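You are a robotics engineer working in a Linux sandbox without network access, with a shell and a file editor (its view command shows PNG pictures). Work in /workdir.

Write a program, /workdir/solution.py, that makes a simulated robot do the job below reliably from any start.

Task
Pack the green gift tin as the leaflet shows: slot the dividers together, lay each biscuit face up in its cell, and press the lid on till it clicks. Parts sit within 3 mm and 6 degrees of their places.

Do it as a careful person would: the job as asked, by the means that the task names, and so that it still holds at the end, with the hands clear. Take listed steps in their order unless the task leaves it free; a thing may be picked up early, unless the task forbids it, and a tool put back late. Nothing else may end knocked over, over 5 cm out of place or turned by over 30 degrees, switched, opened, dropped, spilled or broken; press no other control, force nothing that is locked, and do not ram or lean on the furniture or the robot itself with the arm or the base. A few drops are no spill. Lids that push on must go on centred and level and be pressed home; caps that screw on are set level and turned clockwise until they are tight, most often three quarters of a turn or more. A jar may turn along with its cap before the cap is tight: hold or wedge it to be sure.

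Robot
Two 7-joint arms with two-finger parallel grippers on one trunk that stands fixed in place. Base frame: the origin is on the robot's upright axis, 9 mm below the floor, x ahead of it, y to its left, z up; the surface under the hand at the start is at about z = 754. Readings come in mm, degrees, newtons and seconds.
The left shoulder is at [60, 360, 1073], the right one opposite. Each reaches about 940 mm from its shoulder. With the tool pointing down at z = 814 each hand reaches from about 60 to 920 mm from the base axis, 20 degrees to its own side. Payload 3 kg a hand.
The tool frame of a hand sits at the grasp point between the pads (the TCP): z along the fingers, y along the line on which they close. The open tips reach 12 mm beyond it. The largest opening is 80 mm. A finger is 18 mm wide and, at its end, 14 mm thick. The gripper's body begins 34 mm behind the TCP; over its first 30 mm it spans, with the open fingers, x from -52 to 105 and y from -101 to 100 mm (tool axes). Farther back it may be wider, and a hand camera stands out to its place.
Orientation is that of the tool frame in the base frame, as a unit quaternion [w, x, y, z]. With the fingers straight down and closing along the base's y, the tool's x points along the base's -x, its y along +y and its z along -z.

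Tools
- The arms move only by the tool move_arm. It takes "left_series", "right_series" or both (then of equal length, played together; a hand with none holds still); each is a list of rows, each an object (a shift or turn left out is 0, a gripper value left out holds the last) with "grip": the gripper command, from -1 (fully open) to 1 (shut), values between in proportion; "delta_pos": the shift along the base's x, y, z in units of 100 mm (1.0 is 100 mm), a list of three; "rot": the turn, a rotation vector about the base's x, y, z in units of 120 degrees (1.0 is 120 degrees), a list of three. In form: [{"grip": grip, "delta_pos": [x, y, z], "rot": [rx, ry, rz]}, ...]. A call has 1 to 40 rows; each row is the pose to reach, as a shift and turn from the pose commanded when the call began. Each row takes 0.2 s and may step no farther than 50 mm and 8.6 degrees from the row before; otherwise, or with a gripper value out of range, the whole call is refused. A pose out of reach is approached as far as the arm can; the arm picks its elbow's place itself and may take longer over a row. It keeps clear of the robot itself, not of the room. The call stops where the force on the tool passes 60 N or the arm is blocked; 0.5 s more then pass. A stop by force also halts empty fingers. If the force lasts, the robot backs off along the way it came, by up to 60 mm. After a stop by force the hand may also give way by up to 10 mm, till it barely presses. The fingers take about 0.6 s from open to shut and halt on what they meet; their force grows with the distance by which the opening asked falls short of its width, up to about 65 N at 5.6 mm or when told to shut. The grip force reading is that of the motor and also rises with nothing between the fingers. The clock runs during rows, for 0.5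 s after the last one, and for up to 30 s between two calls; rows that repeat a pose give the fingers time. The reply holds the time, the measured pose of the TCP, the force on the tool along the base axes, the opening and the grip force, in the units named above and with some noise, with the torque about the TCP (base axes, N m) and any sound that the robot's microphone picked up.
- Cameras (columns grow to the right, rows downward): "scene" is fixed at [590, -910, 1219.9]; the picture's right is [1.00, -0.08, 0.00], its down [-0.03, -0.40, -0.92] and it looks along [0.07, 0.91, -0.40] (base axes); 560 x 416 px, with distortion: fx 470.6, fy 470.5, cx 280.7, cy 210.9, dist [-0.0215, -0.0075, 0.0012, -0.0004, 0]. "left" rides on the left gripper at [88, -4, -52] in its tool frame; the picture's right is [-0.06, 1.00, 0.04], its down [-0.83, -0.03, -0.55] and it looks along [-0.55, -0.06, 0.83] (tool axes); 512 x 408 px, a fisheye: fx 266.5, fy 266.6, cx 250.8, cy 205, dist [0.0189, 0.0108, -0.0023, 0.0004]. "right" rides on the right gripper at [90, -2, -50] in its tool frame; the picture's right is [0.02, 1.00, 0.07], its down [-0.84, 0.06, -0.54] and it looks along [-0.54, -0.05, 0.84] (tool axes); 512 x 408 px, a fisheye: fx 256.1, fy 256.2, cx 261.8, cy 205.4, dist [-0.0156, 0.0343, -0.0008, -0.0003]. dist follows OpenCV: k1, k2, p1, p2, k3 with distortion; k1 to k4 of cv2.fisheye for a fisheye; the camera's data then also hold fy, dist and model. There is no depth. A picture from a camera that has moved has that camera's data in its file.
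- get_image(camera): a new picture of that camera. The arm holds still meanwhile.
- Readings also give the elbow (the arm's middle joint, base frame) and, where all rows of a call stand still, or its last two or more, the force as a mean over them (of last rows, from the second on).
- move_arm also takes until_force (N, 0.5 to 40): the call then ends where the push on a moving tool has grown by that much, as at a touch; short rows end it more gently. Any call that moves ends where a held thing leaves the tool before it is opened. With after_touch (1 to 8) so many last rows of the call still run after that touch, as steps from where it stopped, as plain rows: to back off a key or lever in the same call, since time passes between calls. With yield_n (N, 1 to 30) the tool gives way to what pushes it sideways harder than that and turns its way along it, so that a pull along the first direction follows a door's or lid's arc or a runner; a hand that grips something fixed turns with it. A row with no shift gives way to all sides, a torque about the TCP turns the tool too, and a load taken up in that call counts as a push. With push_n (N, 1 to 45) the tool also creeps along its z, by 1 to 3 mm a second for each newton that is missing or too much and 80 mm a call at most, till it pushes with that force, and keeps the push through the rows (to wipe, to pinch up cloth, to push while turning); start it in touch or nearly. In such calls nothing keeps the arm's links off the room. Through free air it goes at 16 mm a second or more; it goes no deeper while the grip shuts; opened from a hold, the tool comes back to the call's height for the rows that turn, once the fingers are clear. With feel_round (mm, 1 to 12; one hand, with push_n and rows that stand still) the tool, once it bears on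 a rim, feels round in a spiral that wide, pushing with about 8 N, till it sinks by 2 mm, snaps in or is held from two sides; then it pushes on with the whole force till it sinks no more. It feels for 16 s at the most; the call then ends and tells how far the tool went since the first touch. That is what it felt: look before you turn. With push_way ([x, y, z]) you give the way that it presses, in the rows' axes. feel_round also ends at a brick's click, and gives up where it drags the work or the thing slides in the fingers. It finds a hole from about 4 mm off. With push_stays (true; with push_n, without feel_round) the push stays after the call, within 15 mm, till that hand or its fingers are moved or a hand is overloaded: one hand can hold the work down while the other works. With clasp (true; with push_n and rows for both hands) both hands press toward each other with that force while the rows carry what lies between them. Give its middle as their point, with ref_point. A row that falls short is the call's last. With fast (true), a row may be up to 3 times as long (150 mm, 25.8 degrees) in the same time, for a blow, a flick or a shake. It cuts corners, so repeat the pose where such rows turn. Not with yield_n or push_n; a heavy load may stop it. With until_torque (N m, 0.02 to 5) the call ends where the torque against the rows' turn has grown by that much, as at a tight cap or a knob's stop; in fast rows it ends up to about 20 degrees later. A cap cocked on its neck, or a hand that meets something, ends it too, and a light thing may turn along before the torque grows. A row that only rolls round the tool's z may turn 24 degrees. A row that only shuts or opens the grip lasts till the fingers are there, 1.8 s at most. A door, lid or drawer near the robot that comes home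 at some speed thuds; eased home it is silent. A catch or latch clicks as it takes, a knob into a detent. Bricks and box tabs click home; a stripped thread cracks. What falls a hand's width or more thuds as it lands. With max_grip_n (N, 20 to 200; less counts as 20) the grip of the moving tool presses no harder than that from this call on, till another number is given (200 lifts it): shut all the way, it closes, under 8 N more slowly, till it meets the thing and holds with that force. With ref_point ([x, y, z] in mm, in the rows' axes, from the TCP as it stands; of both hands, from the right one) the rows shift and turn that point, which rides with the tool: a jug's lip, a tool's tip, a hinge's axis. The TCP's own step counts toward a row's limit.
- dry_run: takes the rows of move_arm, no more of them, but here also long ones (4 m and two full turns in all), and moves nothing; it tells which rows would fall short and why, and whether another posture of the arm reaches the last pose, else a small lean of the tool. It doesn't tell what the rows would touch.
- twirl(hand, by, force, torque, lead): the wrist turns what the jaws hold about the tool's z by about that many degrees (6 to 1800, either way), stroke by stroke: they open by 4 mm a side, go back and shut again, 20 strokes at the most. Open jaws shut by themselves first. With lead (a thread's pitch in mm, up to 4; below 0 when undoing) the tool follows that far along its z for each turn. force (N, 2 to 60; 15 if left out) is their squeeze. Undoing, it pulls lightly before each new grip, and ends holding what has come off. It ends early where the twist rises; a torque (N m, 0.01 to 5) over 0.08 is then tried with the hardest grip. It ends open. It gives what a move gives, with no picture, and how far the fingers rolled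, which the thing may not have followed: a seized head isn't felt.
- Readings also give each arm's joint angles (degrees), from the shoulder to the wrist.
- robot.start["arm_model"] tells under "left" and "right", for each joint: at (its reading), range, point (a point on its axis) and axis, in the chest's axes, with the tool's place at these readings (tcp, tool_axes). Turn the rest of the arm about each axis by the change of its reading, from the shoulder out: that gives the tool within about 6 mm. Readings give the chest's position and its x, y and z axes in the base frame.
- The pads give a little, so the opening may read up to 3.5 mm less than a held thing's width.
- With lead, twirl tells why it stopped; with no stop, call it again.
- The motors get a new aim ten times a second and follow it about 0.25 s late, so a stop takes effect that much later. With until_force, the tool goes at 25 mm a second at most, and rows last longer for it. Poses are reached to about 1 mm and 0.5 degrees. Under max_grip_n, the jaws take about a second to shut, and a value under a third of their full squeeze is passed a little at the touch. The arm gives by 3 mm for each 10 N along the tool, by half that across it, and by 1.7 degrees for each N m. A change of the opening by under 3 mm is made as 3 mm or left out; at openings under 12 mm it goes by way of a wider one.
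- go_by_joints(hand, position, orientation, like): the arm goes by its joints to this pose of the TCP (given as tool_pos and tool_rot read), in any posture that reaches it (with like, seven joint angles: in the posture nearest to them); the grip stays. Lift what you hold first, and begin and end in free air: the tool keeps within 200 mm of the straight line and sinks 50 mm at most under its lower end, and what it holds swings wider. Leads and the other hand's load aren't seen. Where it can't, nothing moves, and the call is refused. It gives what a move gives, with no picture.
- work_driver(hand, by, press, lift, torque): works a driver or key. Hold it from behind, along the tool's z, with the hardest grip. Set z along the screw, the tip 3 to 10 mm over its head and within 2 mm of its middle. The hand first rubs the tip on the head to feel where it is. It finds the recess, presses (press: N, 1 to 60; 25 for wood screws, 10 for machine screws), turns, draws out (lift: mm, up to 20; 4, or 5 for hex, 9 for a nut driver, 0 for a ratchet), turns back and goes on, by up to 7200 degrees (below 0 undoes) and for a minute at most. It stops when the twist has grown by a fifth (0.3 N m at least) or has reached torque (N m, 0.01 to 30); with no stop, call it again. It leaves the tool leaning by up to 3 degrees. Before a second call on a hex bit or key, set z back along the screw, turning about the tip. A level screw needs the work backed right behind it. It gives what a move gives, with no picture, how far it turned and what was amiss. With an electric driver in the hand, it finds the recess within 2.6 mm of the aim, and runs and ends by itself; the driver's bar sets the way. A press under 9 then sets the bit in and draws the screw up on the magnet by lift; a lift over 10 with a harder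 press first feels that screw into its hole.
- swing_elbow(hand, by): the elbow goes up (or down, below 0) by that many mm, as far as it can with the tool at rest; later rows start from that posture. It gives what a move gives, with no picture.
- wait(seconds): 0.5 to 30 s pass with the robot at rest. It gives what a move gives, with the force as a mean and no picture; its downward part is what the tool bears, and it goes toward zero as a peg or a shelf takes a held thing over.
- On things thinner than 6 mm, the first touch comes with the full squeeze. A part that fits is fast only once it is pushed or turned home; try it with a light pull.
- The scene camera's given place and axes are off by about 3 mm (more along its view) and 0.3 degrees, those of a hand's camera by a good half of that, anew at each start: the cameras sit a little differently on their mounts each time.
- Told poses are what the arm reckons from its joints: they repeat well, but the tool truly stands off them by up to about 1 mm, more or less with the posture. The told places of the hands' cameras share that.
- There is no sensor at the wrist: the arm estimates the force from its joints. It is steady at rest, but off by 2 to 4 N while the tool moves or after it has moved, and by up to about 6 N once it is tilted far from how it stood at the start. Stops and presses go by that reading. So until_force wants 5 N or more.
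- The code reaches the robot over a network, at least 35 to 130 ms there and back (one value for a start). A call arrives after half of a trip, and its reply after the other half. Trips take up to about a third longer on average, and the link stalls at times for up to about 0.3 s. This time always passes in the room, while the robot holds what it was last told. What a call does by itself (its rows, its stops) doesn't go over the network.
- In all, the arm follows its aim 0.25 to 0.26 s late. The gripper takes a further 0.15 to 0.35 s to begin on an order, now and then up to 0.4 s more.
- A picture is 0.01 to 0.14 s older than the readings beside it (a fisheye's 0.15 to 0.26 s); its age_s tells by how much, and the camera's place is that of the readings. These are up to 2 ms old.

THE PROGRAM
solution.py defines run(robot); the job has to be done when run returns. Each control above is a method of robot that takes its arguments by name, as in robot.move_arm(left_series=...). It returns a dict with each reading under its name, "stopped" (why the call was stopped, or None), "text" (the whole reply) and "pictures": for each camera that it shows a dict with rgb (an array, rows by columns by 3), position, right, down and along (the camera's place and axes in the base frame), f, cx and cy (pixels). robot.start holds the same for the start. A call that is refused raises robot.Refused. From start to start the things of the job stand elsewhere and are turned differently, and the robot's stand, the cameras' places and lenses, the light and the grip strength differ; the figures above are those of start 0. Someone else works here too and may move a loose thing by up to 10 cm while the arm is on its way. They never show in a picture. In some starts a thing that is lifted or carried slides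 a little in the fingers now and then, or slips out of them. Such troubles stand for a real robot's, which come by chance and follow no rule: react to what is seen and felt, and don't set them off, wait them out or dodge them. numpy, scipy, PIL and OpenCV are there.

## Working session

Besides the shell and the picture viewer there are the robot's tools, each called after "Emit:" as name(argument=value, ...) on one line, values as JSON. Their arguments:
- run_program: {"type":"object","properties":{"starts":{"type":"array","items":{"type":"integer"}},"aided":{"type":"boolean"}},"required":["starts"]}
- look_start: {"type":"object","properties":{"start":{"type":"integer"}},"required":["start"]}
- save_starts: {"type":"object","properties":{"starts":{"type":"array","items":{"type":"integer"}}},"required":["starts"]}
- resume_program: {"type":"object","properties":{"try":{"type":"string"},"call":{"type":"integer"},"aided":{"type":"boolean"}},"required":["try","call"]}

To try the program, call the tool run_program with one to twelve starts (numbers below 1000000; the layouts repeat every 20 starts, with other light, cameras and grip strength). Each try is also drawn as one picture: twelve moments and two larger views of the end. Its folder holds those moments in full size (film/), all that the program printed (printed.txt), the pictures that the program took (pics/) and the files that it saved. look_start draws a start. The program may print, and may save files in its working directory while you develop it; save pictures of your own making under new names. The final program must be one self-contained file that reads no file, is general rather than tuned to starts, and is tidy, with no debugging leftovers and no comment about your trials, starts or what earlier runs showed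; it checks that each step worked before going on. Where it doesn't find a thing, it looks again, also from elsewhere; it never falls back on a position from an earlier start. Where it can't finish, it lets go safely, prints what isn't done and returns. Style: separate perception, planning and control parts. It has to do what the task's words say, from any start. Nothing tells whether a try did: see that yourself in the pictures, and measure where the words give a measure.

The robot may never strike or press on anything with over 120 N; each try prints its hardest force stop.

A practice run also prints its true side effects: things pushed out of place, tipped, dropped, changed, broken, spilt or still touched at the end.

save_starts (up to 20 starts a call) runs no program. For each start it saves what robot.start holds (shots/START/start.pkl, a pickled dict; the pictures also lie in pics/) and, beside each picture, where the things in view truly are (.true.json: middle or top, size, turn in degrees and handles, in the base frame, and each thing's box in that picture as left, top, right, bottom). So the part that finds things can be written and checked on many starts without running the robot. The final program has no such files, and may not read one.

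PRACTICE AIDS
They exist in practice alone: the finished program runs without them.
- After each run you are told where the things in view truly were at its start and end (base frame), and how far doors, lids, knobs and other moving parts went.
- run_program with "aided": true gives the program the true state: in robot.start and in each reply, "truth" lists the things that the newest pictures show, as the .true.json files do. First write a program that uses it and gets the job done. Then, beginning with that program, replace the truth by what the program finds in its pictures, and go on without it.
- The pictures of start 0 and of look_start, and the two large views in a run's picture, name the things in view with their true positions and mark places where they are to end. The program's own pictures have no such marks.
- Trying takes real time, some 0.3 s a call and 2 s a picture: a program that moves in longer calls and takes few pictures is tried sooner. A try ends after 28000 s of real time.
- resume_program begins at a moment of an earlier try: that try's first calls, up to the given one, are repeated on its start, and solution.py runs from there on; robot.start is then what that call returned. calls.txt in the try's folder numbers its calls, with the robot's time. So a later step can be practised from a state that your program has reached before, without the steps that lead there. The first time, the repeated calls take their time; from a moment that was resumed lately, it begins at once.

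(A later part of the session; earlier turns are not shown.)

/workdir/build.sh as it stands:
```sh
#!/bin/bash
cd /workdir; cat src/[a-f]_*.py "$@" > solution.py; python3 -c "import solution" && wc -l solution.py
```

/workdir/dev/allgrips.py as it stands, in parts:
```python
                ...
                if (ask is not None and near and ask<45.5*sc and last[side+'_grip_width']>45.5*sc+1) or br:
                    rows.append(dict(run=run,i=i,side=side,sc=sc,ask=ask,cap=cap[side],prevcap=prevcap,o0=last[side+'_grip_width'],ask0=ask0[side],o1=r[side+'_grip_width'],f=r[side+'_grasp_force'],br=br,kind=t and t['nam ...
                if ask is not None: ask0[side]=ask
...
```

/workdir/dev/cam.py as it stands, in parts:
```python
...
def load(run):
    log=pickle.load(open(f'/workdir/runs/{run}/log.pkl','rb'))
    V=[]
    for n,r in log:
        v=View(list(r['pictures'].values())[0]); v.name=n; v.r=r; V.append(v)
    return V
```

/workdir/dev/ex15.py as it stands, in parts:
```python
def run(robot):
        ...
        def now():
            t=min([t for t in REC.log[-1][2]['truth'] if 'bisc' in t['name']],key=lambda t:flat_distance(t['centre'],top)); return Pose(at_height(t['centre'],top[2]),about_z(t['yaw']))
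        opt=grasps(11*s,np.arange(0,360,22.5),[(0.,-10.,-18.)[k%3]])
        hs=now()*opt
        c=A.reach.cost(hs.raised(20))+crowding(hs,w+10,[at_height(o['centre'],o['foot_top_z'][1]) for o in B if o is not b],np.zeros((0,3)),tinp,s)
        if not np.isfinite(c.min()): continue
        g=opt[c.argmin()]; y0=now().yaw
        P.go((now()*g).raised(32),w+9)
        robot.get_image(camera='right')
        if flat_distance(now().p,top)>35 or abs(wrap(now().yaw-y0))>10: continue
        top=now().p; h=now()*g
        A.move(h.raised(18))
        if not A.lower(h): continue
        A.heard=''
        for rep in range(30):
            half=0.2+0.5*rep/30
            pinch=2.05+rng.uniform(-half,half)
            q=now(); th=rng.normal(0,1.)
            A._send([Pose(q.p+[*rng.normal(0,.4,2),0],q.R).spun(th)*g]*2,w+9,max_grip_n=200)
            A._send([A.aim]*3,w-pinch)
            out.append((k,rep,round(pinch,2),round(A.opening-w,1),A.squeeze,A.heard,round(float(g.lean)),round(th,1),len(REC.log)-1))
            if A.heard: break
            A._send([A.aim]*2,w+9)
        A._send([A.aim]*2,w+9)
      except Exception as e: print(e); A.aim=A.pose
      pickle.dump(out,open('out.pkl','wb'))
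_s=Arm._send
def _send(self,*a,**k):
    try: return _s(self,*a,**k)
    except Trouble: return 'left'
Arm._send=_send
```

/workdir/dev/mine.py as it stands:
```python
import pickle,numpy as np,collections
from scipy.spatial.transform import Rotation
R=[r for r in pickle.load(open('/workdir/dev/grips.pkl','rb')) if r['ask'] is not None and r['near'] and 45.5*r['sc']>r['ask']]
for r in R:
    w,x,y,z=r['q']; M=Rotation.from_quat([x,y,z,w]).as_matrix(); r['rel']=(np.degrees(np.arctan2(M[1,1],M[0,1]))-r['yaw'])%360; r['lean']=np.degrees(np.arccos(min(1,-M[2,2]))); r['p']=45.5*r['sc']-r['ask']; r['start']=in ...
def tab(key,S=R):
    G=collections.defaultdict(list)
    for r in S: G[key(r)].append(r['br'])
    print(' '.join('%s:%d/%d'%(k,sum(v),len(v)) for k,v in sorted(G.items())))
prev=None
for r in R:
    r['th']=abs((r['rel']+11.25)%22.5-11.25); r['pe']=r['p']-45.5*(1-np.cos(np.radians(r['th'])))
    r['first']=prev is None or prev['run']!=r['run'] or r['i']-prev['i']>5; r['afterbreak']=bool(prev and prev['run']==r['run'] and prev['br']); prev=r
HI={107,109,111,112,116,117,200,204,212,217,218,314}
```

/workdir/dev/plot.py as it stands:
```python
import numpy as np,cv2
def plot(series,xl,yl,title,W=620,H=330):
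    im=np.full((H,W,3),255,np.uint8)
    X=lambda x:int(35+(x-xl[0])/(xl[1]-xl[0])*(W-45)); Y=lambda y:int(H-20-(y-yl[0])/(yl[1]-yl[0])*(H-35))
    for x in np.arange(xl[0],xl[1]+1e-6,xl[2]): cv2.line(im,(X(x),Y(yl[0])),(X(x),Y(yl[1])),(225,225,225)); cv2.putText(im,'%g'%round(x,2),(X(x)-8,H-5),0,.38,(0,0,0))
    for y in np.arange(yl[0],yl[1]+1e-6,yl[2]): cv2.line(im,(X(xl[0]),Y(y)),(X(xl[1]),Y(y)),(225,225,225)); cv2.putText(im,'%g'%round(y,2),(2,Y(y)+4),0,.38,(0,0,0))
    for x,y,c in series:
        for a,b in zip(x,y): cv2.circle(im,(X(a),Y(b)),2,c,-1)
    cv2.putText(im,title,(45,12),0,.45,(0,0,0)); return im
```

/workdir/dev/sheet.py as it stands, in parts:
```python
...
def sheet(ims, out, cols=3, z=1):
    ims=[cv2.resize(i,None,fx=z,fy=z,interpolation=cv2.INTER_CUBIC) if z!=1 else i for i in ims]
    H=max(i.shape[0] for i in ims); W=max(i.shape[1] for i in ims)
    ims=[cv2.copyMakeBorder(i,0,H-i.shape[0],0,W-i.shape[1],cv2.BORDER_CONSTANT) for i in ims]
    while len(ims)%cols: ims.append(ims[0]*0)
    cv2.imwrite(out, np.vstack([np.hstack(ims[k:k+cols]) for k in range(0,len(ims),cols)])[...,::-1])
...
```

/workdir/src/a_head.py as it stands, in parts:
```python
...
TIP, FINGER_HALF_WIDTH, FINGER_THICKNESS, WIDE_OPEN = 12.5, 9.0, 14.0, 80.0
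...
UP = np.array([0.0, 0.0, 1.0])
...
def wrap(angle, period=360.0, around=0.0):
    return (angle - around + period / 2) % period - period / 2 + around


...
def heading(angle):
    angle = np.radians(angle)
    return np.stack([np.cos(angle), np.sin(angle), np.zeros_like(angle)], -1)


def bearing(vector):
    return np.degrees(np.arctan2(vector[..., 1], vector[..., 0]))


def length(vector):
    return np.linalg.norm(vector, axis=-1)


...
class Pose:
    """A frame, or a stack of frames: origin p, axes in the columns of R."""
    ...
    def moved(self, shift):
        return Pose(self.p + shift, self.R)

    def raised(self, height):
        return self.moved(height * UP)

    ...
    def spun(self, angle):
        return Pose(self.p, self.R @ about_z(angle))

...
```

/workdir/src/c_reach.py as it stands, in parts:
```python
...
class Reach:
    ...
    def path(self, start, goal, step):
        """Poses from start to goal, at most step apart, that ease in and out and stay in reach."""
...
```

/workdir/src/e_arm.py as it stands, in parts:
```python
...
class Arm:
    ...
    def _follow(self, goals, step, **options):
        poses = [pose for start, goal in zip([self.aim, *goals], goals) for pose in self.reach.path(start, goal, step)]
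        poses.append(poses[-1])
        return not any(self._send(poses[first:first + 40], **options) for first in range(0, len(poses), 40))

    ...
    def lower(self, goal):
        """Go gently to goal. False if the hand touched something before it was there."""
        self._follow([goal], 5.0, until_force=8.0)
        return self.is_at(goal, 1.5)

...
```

```bash
cd /workdir && sed -i "s/d=t and np.round/p0=p,d=t and np.round/" dev/allgrips.py && python3 dev/allgrips.py && cat >> dev/mine.py <<'E'
ids=collections.defaultdict(list)
for r in R:
    c=[q for q in ids[r['start']] if q[0]==r['kind'] and np.hypot(*(r['p0'][:2]-q[1:]))<38]
    if not c: ids[r['start']].append((r['kind'],*np.round(r['p0'][:2]).astype(int).tolist())); c=ids[r['start']][-1:]
    r['id']=c[0]
E
python3 - <<'E'
exec(open('dev/mine.py').read())
for st in (109,112,217,212,107,200,314):
    print(st)
    for b in ids[st]:
        S=[r for r in R if r['start']==st and r['id']==b and r['run'][:3]!='030']
        if len(S)<3: continue
        ok=[r['f'] for r in S if not r['br']]
        print('  ',b[0][0],b[1:],'n>16:%d'%sum(f>16 for f in ok),'max %.0f'%max(ok+[0]),' '.join('%s%.2f%s'%('c' if r['cap']==20 else 'u',min(9,r['pe']),'/%.0f'%r['f'] if r['f']>3 else '') for r in sorted(S,key=lambda r:r['pe']) if r['br'] and r['pe']>.85))
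E
```

```text
109
   c (652, -172) n>16:91 max 19 u1.39/14 u2.29/25 u2.50/25 u2.58
   c (735, -228) n>16:0 max 14 u0.97/14 u1.48/19 u2.08/18 u2.16/18 u2.25/19 c2.30/19 c3.42
   c (684, -232) n>16:14 max 19 c1.22/12 u2.35/17 u2.39/19 c2.75
   c (751, -316) n>16:4 max 18 u1.60/18 u2.08/19 u2.18/19 u2.28/18 u2.37/23
   a (551, -228) n>16:78 max 20 c1.26 u2.25 u2.35 u2.41 u2.45 u2.45
   a (564, -168) n>16:45 max 19 u1.22/4 u2.27 u2.30 u2.40 u2.46 c3.21 c9.00
   a (764, -149) n>16:3 max 18 c0.94/8 u2.05/19 u2.11/19 u2.37/18
   r (638, -312) n>16:75 max 20 u2.28 u2.40 u2.44
112
   c (594, -53) n>16:134 max 20 u1.09 u9.00
   c (564, -153) n>16:97 max 19 u0.87 u2.23 u2.29
   c (664, -223) n>16:106 max 19 u1.37/14 u2.31 u2.49 u2.50 u8.94
   c (761, -121) n>16:0 max 14 u2.05/18 c2.11 c2.86 c3.11/18 c4.20/19
   a (597, -198) n>16:104 max 19 u1.30 u2.27 u2.35 u2.53 u9.00
   a (678, -150) n>16:90 max 19 u1.33/14 u2.21/24 u2.29 u2.59
   a (738, -37) n>16:118 max 24 c1.13/14 u1.40/14 u2.34/25 u2.37/24
   a (740, -211) n>16:2 max 17 c0.95/8 c2.08 u2.19/19 u2.20/18 u2.21 c2.34 c3.40
   r (656, -58) n>16:5 max 18 u1.57/18 u2.05 u2.09/18 u2.23/18 c2.30/18 c2.43 c3.23
217
   c (528, -126) n>16:17 max 20 u1.50 u9.00
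   c (710, -199) n>16:1 max 16 u2.20/19 c2.73
   c (705, -113) n>16:21 max 20 u1.46/14
   a (628, -69) n>16:20 max 19 u1.58/14
   a (614, -140) n>16:6 max 18 u2.23 c2.98
   a (703, -44) n>16:16 max 19 
   a (541, -221) n>16:7 max 20 c2.15 u2.38 c2.63
   c (542, -162) n>16:7 max 19 
212
   c (593, -53) n>16:11 max 18 c1.32
   c (563, -153) n>16:12 max 18 
   c (760, -122) n>16:3 max 17 c1.28 c1.65/13 u2.20 c2.90
   c (666, -230) n>16:18 max 19 c1.58/13
   a (600, -198) n>16:13 max 18 c1.54
   a (682, -150) n>16:15 max 18 c1.22/8
   a (744, -207) n>16:4 max 18 u1.15/8 u1.61 c3.54
   a (744, -40) n>16:2 max 18 u1.23 u1.33/8
   r (657, -59) n>16:16 max 18 
107
   c (599, -146) n>16:11 max 18 
   c (502, -92) n>16:25 max 22 c3.28
   c (502, -154) n>16:27 max 22 
   c (631, -225) n>16:5 max 17 u2.56 c3.04
   a (599, -42) n>16:19 max 18 c2.54 c2.90/22
   a (530, -269) n>16:21 max 18 c9.00
   a (709, -56) n>16:26 max 17 
   a (691, -146) n>16:27 max 18 c9.00/21
   r (701, -215) n>16:34 max 22 
200
   c (640, -197) n>16:19 max 19 
   a (634, -358) n>16:20 max 19 u2.59
   a (701, -294) n>16:14 max 20 
   c (716, -372) n>16:16 max 19 
   a (727, -187) n>16:0 max 14 u2.14 c2.16 c2.52
   c (813, -310) n>16:17 max 19 
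   a (827, -384) n>16:12 max 19 
   r (817, -186) n>16:12 max 19 
   c (633, -264) n>16:16 max 19 
314
   a (521, -272) n>16:28 max 18 u2.43
   c (535, -348) n>16:26 max 18 u2.49
   c (566, -193) n>16:21 max 18 u1.37
   a (591, -382) n>16:31 max 22 u2.44 u2.56
   c (620, -277) n>16:28 max 22 
   a (643, -209) n>16:32 max 18 
   r (729, -288) n>16:43 max 22 
```

```bash
cd /workdir && python3 - <<'E'
s=open('dev/ex15.py').read()
a=s.index("        top=now().p; h=now()*g"); b=s.index("        A._send([A.aim]*2,w+9)\n      except")
new='''        A.heard=''
        for rep in range(4):
            q=now(); top=q.p; th=(0,7.5,-7.5,11.25)[rep]; pinch=rng.uniform(1.1,1.9)
            R=(q.spun(th)*g).R; a=np.radians(float(g.lean))
            lead=heading(bearing(-R[:,2] if a>.05 else R[:,0]*(-1)**rep))
            def at(depth,x):
                d=depth-9*np.sin(a); return Pose(q.p-d*UP+lead*(x-8.7/np.cos(a)-d*np.tan(a))-TIP*R[:,2],R)
            A._follow([at(-8,-9),at(5.5,-9)],8.,opening=w+5)
            A._send([A.aim]*2,w-pinch); seq=[(round(A.opening-w,1),A.squeeze)]
            for d,x in((5.5,-2.5),(8,-.5),(10.5,1.5),(13,3.5)):
                A._follow([at(d*s,x)],2.5); t=now(); seq.append((round(A.opening-w,1),A.squeeze,round(A.upward_force),round(float((t.p-q.p)@lead))))
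                if A.heard: break
            res=None
            if not A.heard:
                def tr(): return min([t for t in REC.log[-1][2]['truth'] if 'bisc' in t['name']],key=lambda t:length(t['centre']-A.pose.p))
                t0=tr(); p0=A.pose.p; h=A.pose
                A._follow([h.raised(80),h.raised(80).moved([-60,150,0]).spun(30),h.raised(80),h.raised(15)],40.)
                t1=tr(); res=(np.round(np.array(t1['centre'])-t0['centre']-(A.pose.p-p0)).astype(int).tolist(),round(t1['yaw']-t0['yaw']),A.squeeze, round(t1['foot_top_z'][1]-t1['foot_top_z'][0]),round(float(wrap(t0['yaw']-q.yaw))))
                A.lower(h.raised(1).moved(-3*lead))
            out.append((k,round(float(g.lean)),th,round(pinch,1),seq,A.heard,res))
            if A.heard or abs(res[0][2])>20: break
            A._send([A.aim]*2,w+6)
'''
open('dev/ex20.py','w').write(s[:a]+new+s[b:])
E
cat > dev/g8.py <<'E'
import pickle,glob,sys
for f in sorted(glob.glob(f'runs/{sys.argv[1]}*/out.pkl')):
    o=pickle.load(open(f,'rb')); print(f,len(o))
    for k,lean,th,p,seq,heard,res in o[:int(sys.argv[2])]:
        print(k,lean,th,'%.1f/%.0f'%seq[0],' '.join('%.0f'%x[1] for x in seq[1:]),'o%.1f Fz%d mv%d'%(seq[-1][0],seq[-1][2],seq[-1][3]),heard,res and ' '.join(map(str,res)).replace(', ',','))
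E
./build.sh dev/ex20.py dev/rec.py
```

```text
1427 solution.py
```

Emit:
run_program(starts=[109,112], aided=true)

```text
start 109: the program ran to its end; ended at 601 s after 334 calls; force stops 0; side effects: linzer apricot broken; picture: runs/038_start109/film.png
truly, at the start (base frame, mm): green gift tin middle [718.0, 81.0, 773.0], turned 120.0 degrees; card divider middle [452.0, 329.0, 774.0], turned -80.0 degrees; card divider middle [482.0, 334.0, 774.0], turned 100.0 degrees; card divider middle [513.0, 339.0, 774.0], turned 100.0 degrees; card divider middle [543.0, 344.0, 774.0], turned 100.0 degrees; chocolate sandwich biscuit middle [679.0, -233.0, 766.0], turned 41.0 degrees; chocolate sandwich biscuit middle [653.0, -173.0, 766.0], turned 152.0 degrees; chocolate sandwich biscuit middle [751.0, -316.0, 766.0], turned -68.0 degrees; chocolate sandwich biscuit middle [735.0, -228.0, 766.0], turned -70.0 degrees; apricot sandwich biscuit middle [551.0, -228.0, 765.0], turned 25.0 degrees; apricot sandwich biscuit middle [562.0, -342.0, 765.0], turned -43.0 degrees; apricot sandwich biscuit middle [764.0, -149.0, 765.0], turned -4.0 degrees; apricot sandwich biscuit middle [564.0, -168.0, 765.0], turned 36.0 degrees; raspberry sandwich biscuit middle [640.0, -316.0, 765.0], turned -117.0 degrees; gift tin lid middle [660.0, 359.0, 784.0], turned -172.0 degrees; small baking tray middle [662.0, -240.0, 760.0], turned -96.0 degrees
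truly, at the end (base frame, mm): green gift tin middle [718.0, 81.0, 773.0], turned 120.0 degrees; card divider middle [452.0, 329.0, 774.0], turned -80.0 degrees; card divider middle [482.0, 334.0, 774.0], turned 100.0 degrees; card divider middle [513.0, 339.0, 774.0], turned 100.0 degrees; card divider middle [543.0, 344.0, 774.0], turned 100.0 degrees; chocolate sandwich biscuit middle [717.0, -210.0, 766.0], turned 50.0 degrees; chocolate sandwich biscuit middle [675.0, -141.0, 766.0], turned 150.0 degrees; chocolate sandwich biscuit middle [791.0, -311.0, 766.0], turned -65.0 degrees; chocolate sandwich biscuit middle [762.0, -225.0, 766.0], turned -70.0 degrees; apricot sandwich biscuit middle [-9611.0, 18649.0, -59984.0], turned 28.0 degrees; apricot sandwich biscuit middle [554.0, -289.0, 765.0], turned -70.0 degrees; apricot sandwich biscuit middle [796.0, -171.0, 765.0], turned -2.0 degrees; apricot sandwich biscuit middle [578.0, -160.0, 765.0], turned 38.0 degrees; raspberry sandwich biscuit middle [648.0, -318.0, 765.0], turned -112.0 degrees; gift tin lid middle [660.0, 359.0, 784.0], turned -172.0 degrees; small baking tray middle [669.0, -239.0, 760.0], turned -96.0 degrees

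start 112: the program ran to its end; ended at 460 s after 241 calls; force stops 1, the hardest at 93 N; side effects: linzer chocolate broken; linzer chocolate broken; linzer chocolate broken; linzer raspberry broken; linzer raspberry is still touched; picture: runs/038_start112/film.png
truly, at the start (base frame, mm): green gift tin middle [698.0, 232.0, 756.0], turned -101.0 degrees; card divider middle [441.0, 521.0, 757.0], turned 88.0 degrees; card divider middle [472.0, 519.0, 757.0], turned 88.0 degrees; card divider middle [504.0, 518.0, 757.0], turned 88.0 degrees; card divider middle [535.0, 517.0, 757.0], turned 88.0 degrees; chocolate sandwich biscuit middle [594.0, -53.0, 748.0], turned -111.0 degrees; chocolate sandwich biscuit middle [564.0, -153.0, 748.0], turned 99.0 degrees; chocolate sandwich biscuit middle [668.0, -226.0, 748.0], turned 59.0 degrees; chocolate sandwich biscuit middle [762.0, -121.0, 748.0], turned -16.0 degrees; apricot sandwich biscuit middle [597.0, -198.0, 748.0], turned 151.0 degrees; apricot sandwich biscuit middle [740.0, -38.0, 748.0], turned 77.0 degrees; apricot sandwich biscuit middle [679.0, -152.0, 748.0], turned 173.0 degrees; apricot sandwich biscuit middle [744.0, -209.0, 748.0], turned -156.0 degrees; raspberry sandwich biscuit middle [653.0, -61.0, 748.0], turned 80.0 degrees; gift tin lid middle [660.0, 513.0, 767.0], turned 88.0 degrees; small baking tray middle [669.0, -128.0, 743.0], turned -89.0 degrees
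truly, at the end (base frame, mm): green gift tin middle [698.0, 232.0, 756.0], turned -101.0 degrees; card divider middle [441.0, 521.0, 757.0], turned 88.0 degrees; card divider middle [472.0, 519.0, 757.0], turned 88.0 degrees; card divider middle [504.0, 518.0, 757.0], turned 88.0 degrees; card divider middle [535.0, 517.0, 757.0], turned 88.0 degrees; chocolate sandwich biscuit middle [-10154.0, 14213.0, -60001.0], turned -111.0 degrees; chocolate sandwich biscuit middle [-10273.0, 15206.0, -60001.0], turned 99.0 degrees; chocolate sandwich biscuit middle [-10392.0, 16199.0, -60001.0], turned 59.0 degrees; chocolate sandwich biscuit middle [801.0, -132.0, 748.0], turned -13.0 degrees; apricot sandwich biscuit middle [561.0, -85.0, 748.0], turned 138.0 degrees; apricot sandwich biscuit middle [746.0, -43.0, 748.0], turned 79.0 degrees; apricot sandwich biscuit middle [737.0, -145.0, 763.0], turned -105.0 degrees; apricot sandwich biscuit middle [762.0, -212.0, 748.0], turned -161.0 degrees; raspberry sandwich biscuit middle [687.0, -49.0, 755.0], turned 79.0 degrees; gift tin lid middle [660.0, 513.0, 767.0], turned 88.0 degrees; small baking tray middle [680.0, -137.0, 743.0], turned -87.0 degrees
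```

```bash
cd /workdir && python3 dev/g8.py 038 36
```

```text
runs/038_start109/out.pkl 33
0 0 0 -2.0/0 0 0 0 0 o-2.0 Fz8 mv10  [-2,0,-15] 0 0.0 14 -1
0 0 7.5 -1.2/0 0 0 0 0 o-1.2 Fz9 mv10  [-1,0,-15] 0 0.1 14 2
0 0 -7.5 -1.2/0 0 0 0 0 o-1.2 Fz8 mv7  [84,24,-15] -74 0.1 14 -2
0 0 11.25 -2.0/0 0 0 0 0 o-2.0 Fz0 mv10  [-1,-1,-15] 1 0.1 14 0
1 10 0 -1.2/0 0 0 0 0 o-1.2 Fz1 mv8  [0,0,-16] 0 0.1 14 0
1 10 7.5 -2.0/0 0 0 0 0 o-2.0 Fz1 mv10  [0,0,-15] 0 0.0 14 1
1 10 -7.5 -1.2/0 0 0 0 0 o-1.2 Fz0 mv9  [0,0,-16] 0 0.0 14 2
1 10 11.25 -1.2/0 0 0 0 0 o-1.2 Fz1 mv9  [0,1,-15] 0 0.1 14 0
2 18 0 -1.2/0 0 0 0 0 o-1.2 Fz11 mv10 crash None
3 0 0 -1.2/0 0 0 0 0 o-1.2 Fz0 mv9  [0,0,-1] 0 0.3 16 0
3 0 7.5 -1.2/0 0 0 0 0 o-1.2 Fz-1 mv9  [1,0,-16] 0 0.2 14 3
3 0 -7.5 -1.2/0 0 0 0 0 o-1.2 Fz0 mv10  [-1,0,-16] 0 0.0 14 2
3 0 11.25 -1.2/0 0 0 0 0 o-1.2 Fz0 mv8  [0,0,-17] 0 0.1 14 1
4 10 0 -1.2/1 0 0 0 0 o-1.2 Fz2 mv8  [0,0,-1] 0 0.1 15 0
4 10 7.5 -1.2/0 0 0 0 0 o-1.2 Fz0 mv10  [-1,-1,-15] 0 0.1 15 -2
4 10 -7.5 -1.2/0 0 0 0 0 o-1.2 Fz1 mv10  [-1,-1,-15] 0 0.2 15 1
4 10 11.25 -1.2/0 0 0 0 0 o-1.2 Fz-1 mv9  [0,0,-15] 0 0.2 15 0
5 18 0 -1.2/0 0 3 2 4 o-1.6 Fz10 mv6  [1,0,-1] -1 3.5 15 2
5 18 7.5 -1.6/0 0 0 0 0 o-1.6 Fz0 mv8  [0,0,-16] 0 0.0 15 -1
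5 18 -7.5 -1.6/0 0 0 0 0 o-1.6 Fz0 mv8  [0,0,-15] 0 0.0 15 2
5 18 11.25 -1.6/0 0 0 0 0 o-1.6 Fz1 mv8  [0,-1,-16] 0 0.1 15 0
6 0 0 -1.6/0 0 0 0 0 o-1.6 Fz0 mv10  [0,0,0] -1 0.1 16 0
6 0 7.5 -1.6/0 0 0 0 0 o-1.6 Fz-1 mv9  [0,-2,-16] 0 0.1 15 -1
6 0 -7.5 -1.6/0 0 0 0 0 o-1.6 Fz0 mv10  [-1,-1,-15] 1 0.1 15 1
6 0 11.25 -1.6/0 0 0 0 0 o-1.6 Fz0 mv10  [0,-1,-16] 0 0.1 15 1
7 10 0 -1.6/0 0 0 0 0 o-1.6 Fz0 mv9  [0,-1,-15] 0 0.1 15 0
7 10 7.5 -1.6/0 0 0 0 1 o-1.6 Fz0 mv9  [-1,-1,-15] 0 0.1 15 0
7 10 -7.5 -1.6/0 0 0 0 0 o-1.6 Fz1 mv9  [0,0,-15] 0 0.1 15 2
7 10 11.25 -1.6/0 0 0 0 0 o-1.6 Fz0 mv9  [0,0,-15] 0 0.0 15 1
8 18 0 -1.6/0 0 0 1 1 o-1.6 Fz2 mv8  [0,0,0] 0 0.3 15 0
8 18 7.5 -1.6/0 0 0 0 0 o-1.6 Fz0 mv9  [0,-1,-15] 0 0.1 14 -1
8 18 -7.5 -1.6/0 0 0 0 0 o-1.6 Fz-1 mv9  [0,0,-14] 0 0.2 14 3
8 18 11.25 -1.6/0 0 0 0 0 o-1.6 Fz0 mv9  [0,0,-15] 0 0.1 14 1
runs/038_start112/out.pkl 24
0 0 0 -0.9/0 0 7 o-6.9 Fz-1 mv-44 crash None
1 10 0 -2.1/0 0 0 0 0 o-2.1 Fz6 mv10  [60,-28,-15] -94 0.0 15 1
1 10 7.5 -1.2/0 0 0 1 0 o-1.2 Fz-1 mv8  [0,1,-14] 1 0.1 15 3
1 10 -7.5 -1.2/0 0 0 1 1 o-0.9 Fz2 mv7  [0,0,1] 1 0.1 15 -3
1 10 11.25 -0.9/0 0 0 0 0 o-0.9 Fz0 mv8  [0,0,-15] 0 0.0 15 0
2 18 0 -0.9/0 1 0 0 o-0.9 Fz-1 mv-52 crash None
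3 0 0 -0.9/0 0 0 o-1.8 Fz0 mv-88 crash None
4 10 0 -1.8/0 0 1 1 0 o-1.8 Fz0 mv9  [0,0,0] 0 0.4 15 0
4 10 7.5 -1.8/0 0 0 0 0 o-1.8 Fz-1 mv10  [0,0,-14] 0 0.0 14 -1
4 10 -7.5 -1.8/0 0 0 0 0 o-1.8 Fz0 mv10  [0,1,-15] 0 0.1 14 2
4 10 11.25 -1.8/0 0 0 0 0 o-1.8 Fz0 mv10  [0,0,-15] 0 0.0 14 -1
5 18 0 -1.8/0 1 1 1 0 o-1.8 Fz5 mv10  [0,1,-15] -1 0.0 14 0
5 18 7.5 -1.8/0 0 0 0 0 o-1.8 Fz0 mv10  [0,0,-15] 0 0.0 14 -1
5 18 -7.5 -1.8/0 0 0 0 0 o-1.8 Fz0 mv9  [1,0,-15] 0 0.1 14 2
5 18 11.25 -0.9/0 0 18 18 18 o-2.1 Fz9 mv8  [0,0,0] 0 17.8 15 -1
6 0 0 -1.2/0 0 0 0 1 o-1.2 Fz-1 mv8  [0,0,0] 0 0.6 15 -1
6 0 7.5 -1.2/0 0 0 0 0 o-1.2 Fz0 mv9  [0,0,-15] 0 0.0 14 -2
6 0 -7.5 -1.2/0 0 0 0 0 o-1.2 Fz1 mv8  [1,1,0] 0 0.1 15 -4
6 0 11.25 -1.2/0 0 0 0 0 o-1.2 Fz0 mv9  [0,1,-14] 0 0.1 14 1
7 10 0 -2.1/0 1 1 1 0 o-2.1 Fz0 mv11  [0,1,-14] 0 0.1 15 0
7 10 7.5 -1.2/0 0 0 1 0 o-1.2 Fz1 mv9  [-1,0,-14] 0 0.0 15 4
7 10 -7.5 -1.2/0 0 0 1 0 o-0.9 Fz1 mv9  [-1,1,-14] 0 0.1 15 -3
7 10 11.25 -2.1/0 0 0 0 2 o-1.8 Fz2 mv10  [0,0,0] 0 1.6 16 1
8 18 0 -1.8/0 0 o-1.8 Fz4 mv1 crash None
```

```bash
cd /workdir && python3 - <<'E'
exec(open('dev/mine.py').read())
import sys; sys.path.insert(0,'dev')
from plot import *; from sheet import sheet
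ims=[]
for st in (109,112,212):
  for cap in (200,20):
    o=[r for r in R if r['start']==st and r['cap']==cap and r['pe']<3.5 and r['run'][:3] not in('031','035','036')]
    ims.append(plot([([x['pe'] for x in o if not x['br']],[min(29,x['f']) for x in o if not x['br']],(0,0,255)),([x['pe'] for x in o if x['br']],[min(29,max(1,x['f'])) for x in o if x['br']],(255,0,0))],(0,3.5,.25),(0,30,5),'%d cap %d n=%d'%(st,cap,len(o)),750,300))
sheet(ims,'view/p.png',2)
for cap in (200,20):
    tab(lambda r:round(r['pe']*5)/5,[r for r in R if r['start'] in HI and r['cap']==cap and .5<r['pe']<2.5 and r['run'][:3] not in('030','031','035','036')])
E
```

```text
0.6:4/11 0.8:4/14 1.0:2/21 1.2:3/33 1.4:9/69 1.6:5/136 1.8:0/282 2.0:4/393 2.2:11/342 2.4:11/151
0.6:2/8 0.8:0/9 1.0:2/35 1.2:5/64 1.4:1/75 1.6:3/69 1.8:0/75 2.0:1/104 2.2:3/104 2.4:2/151
```

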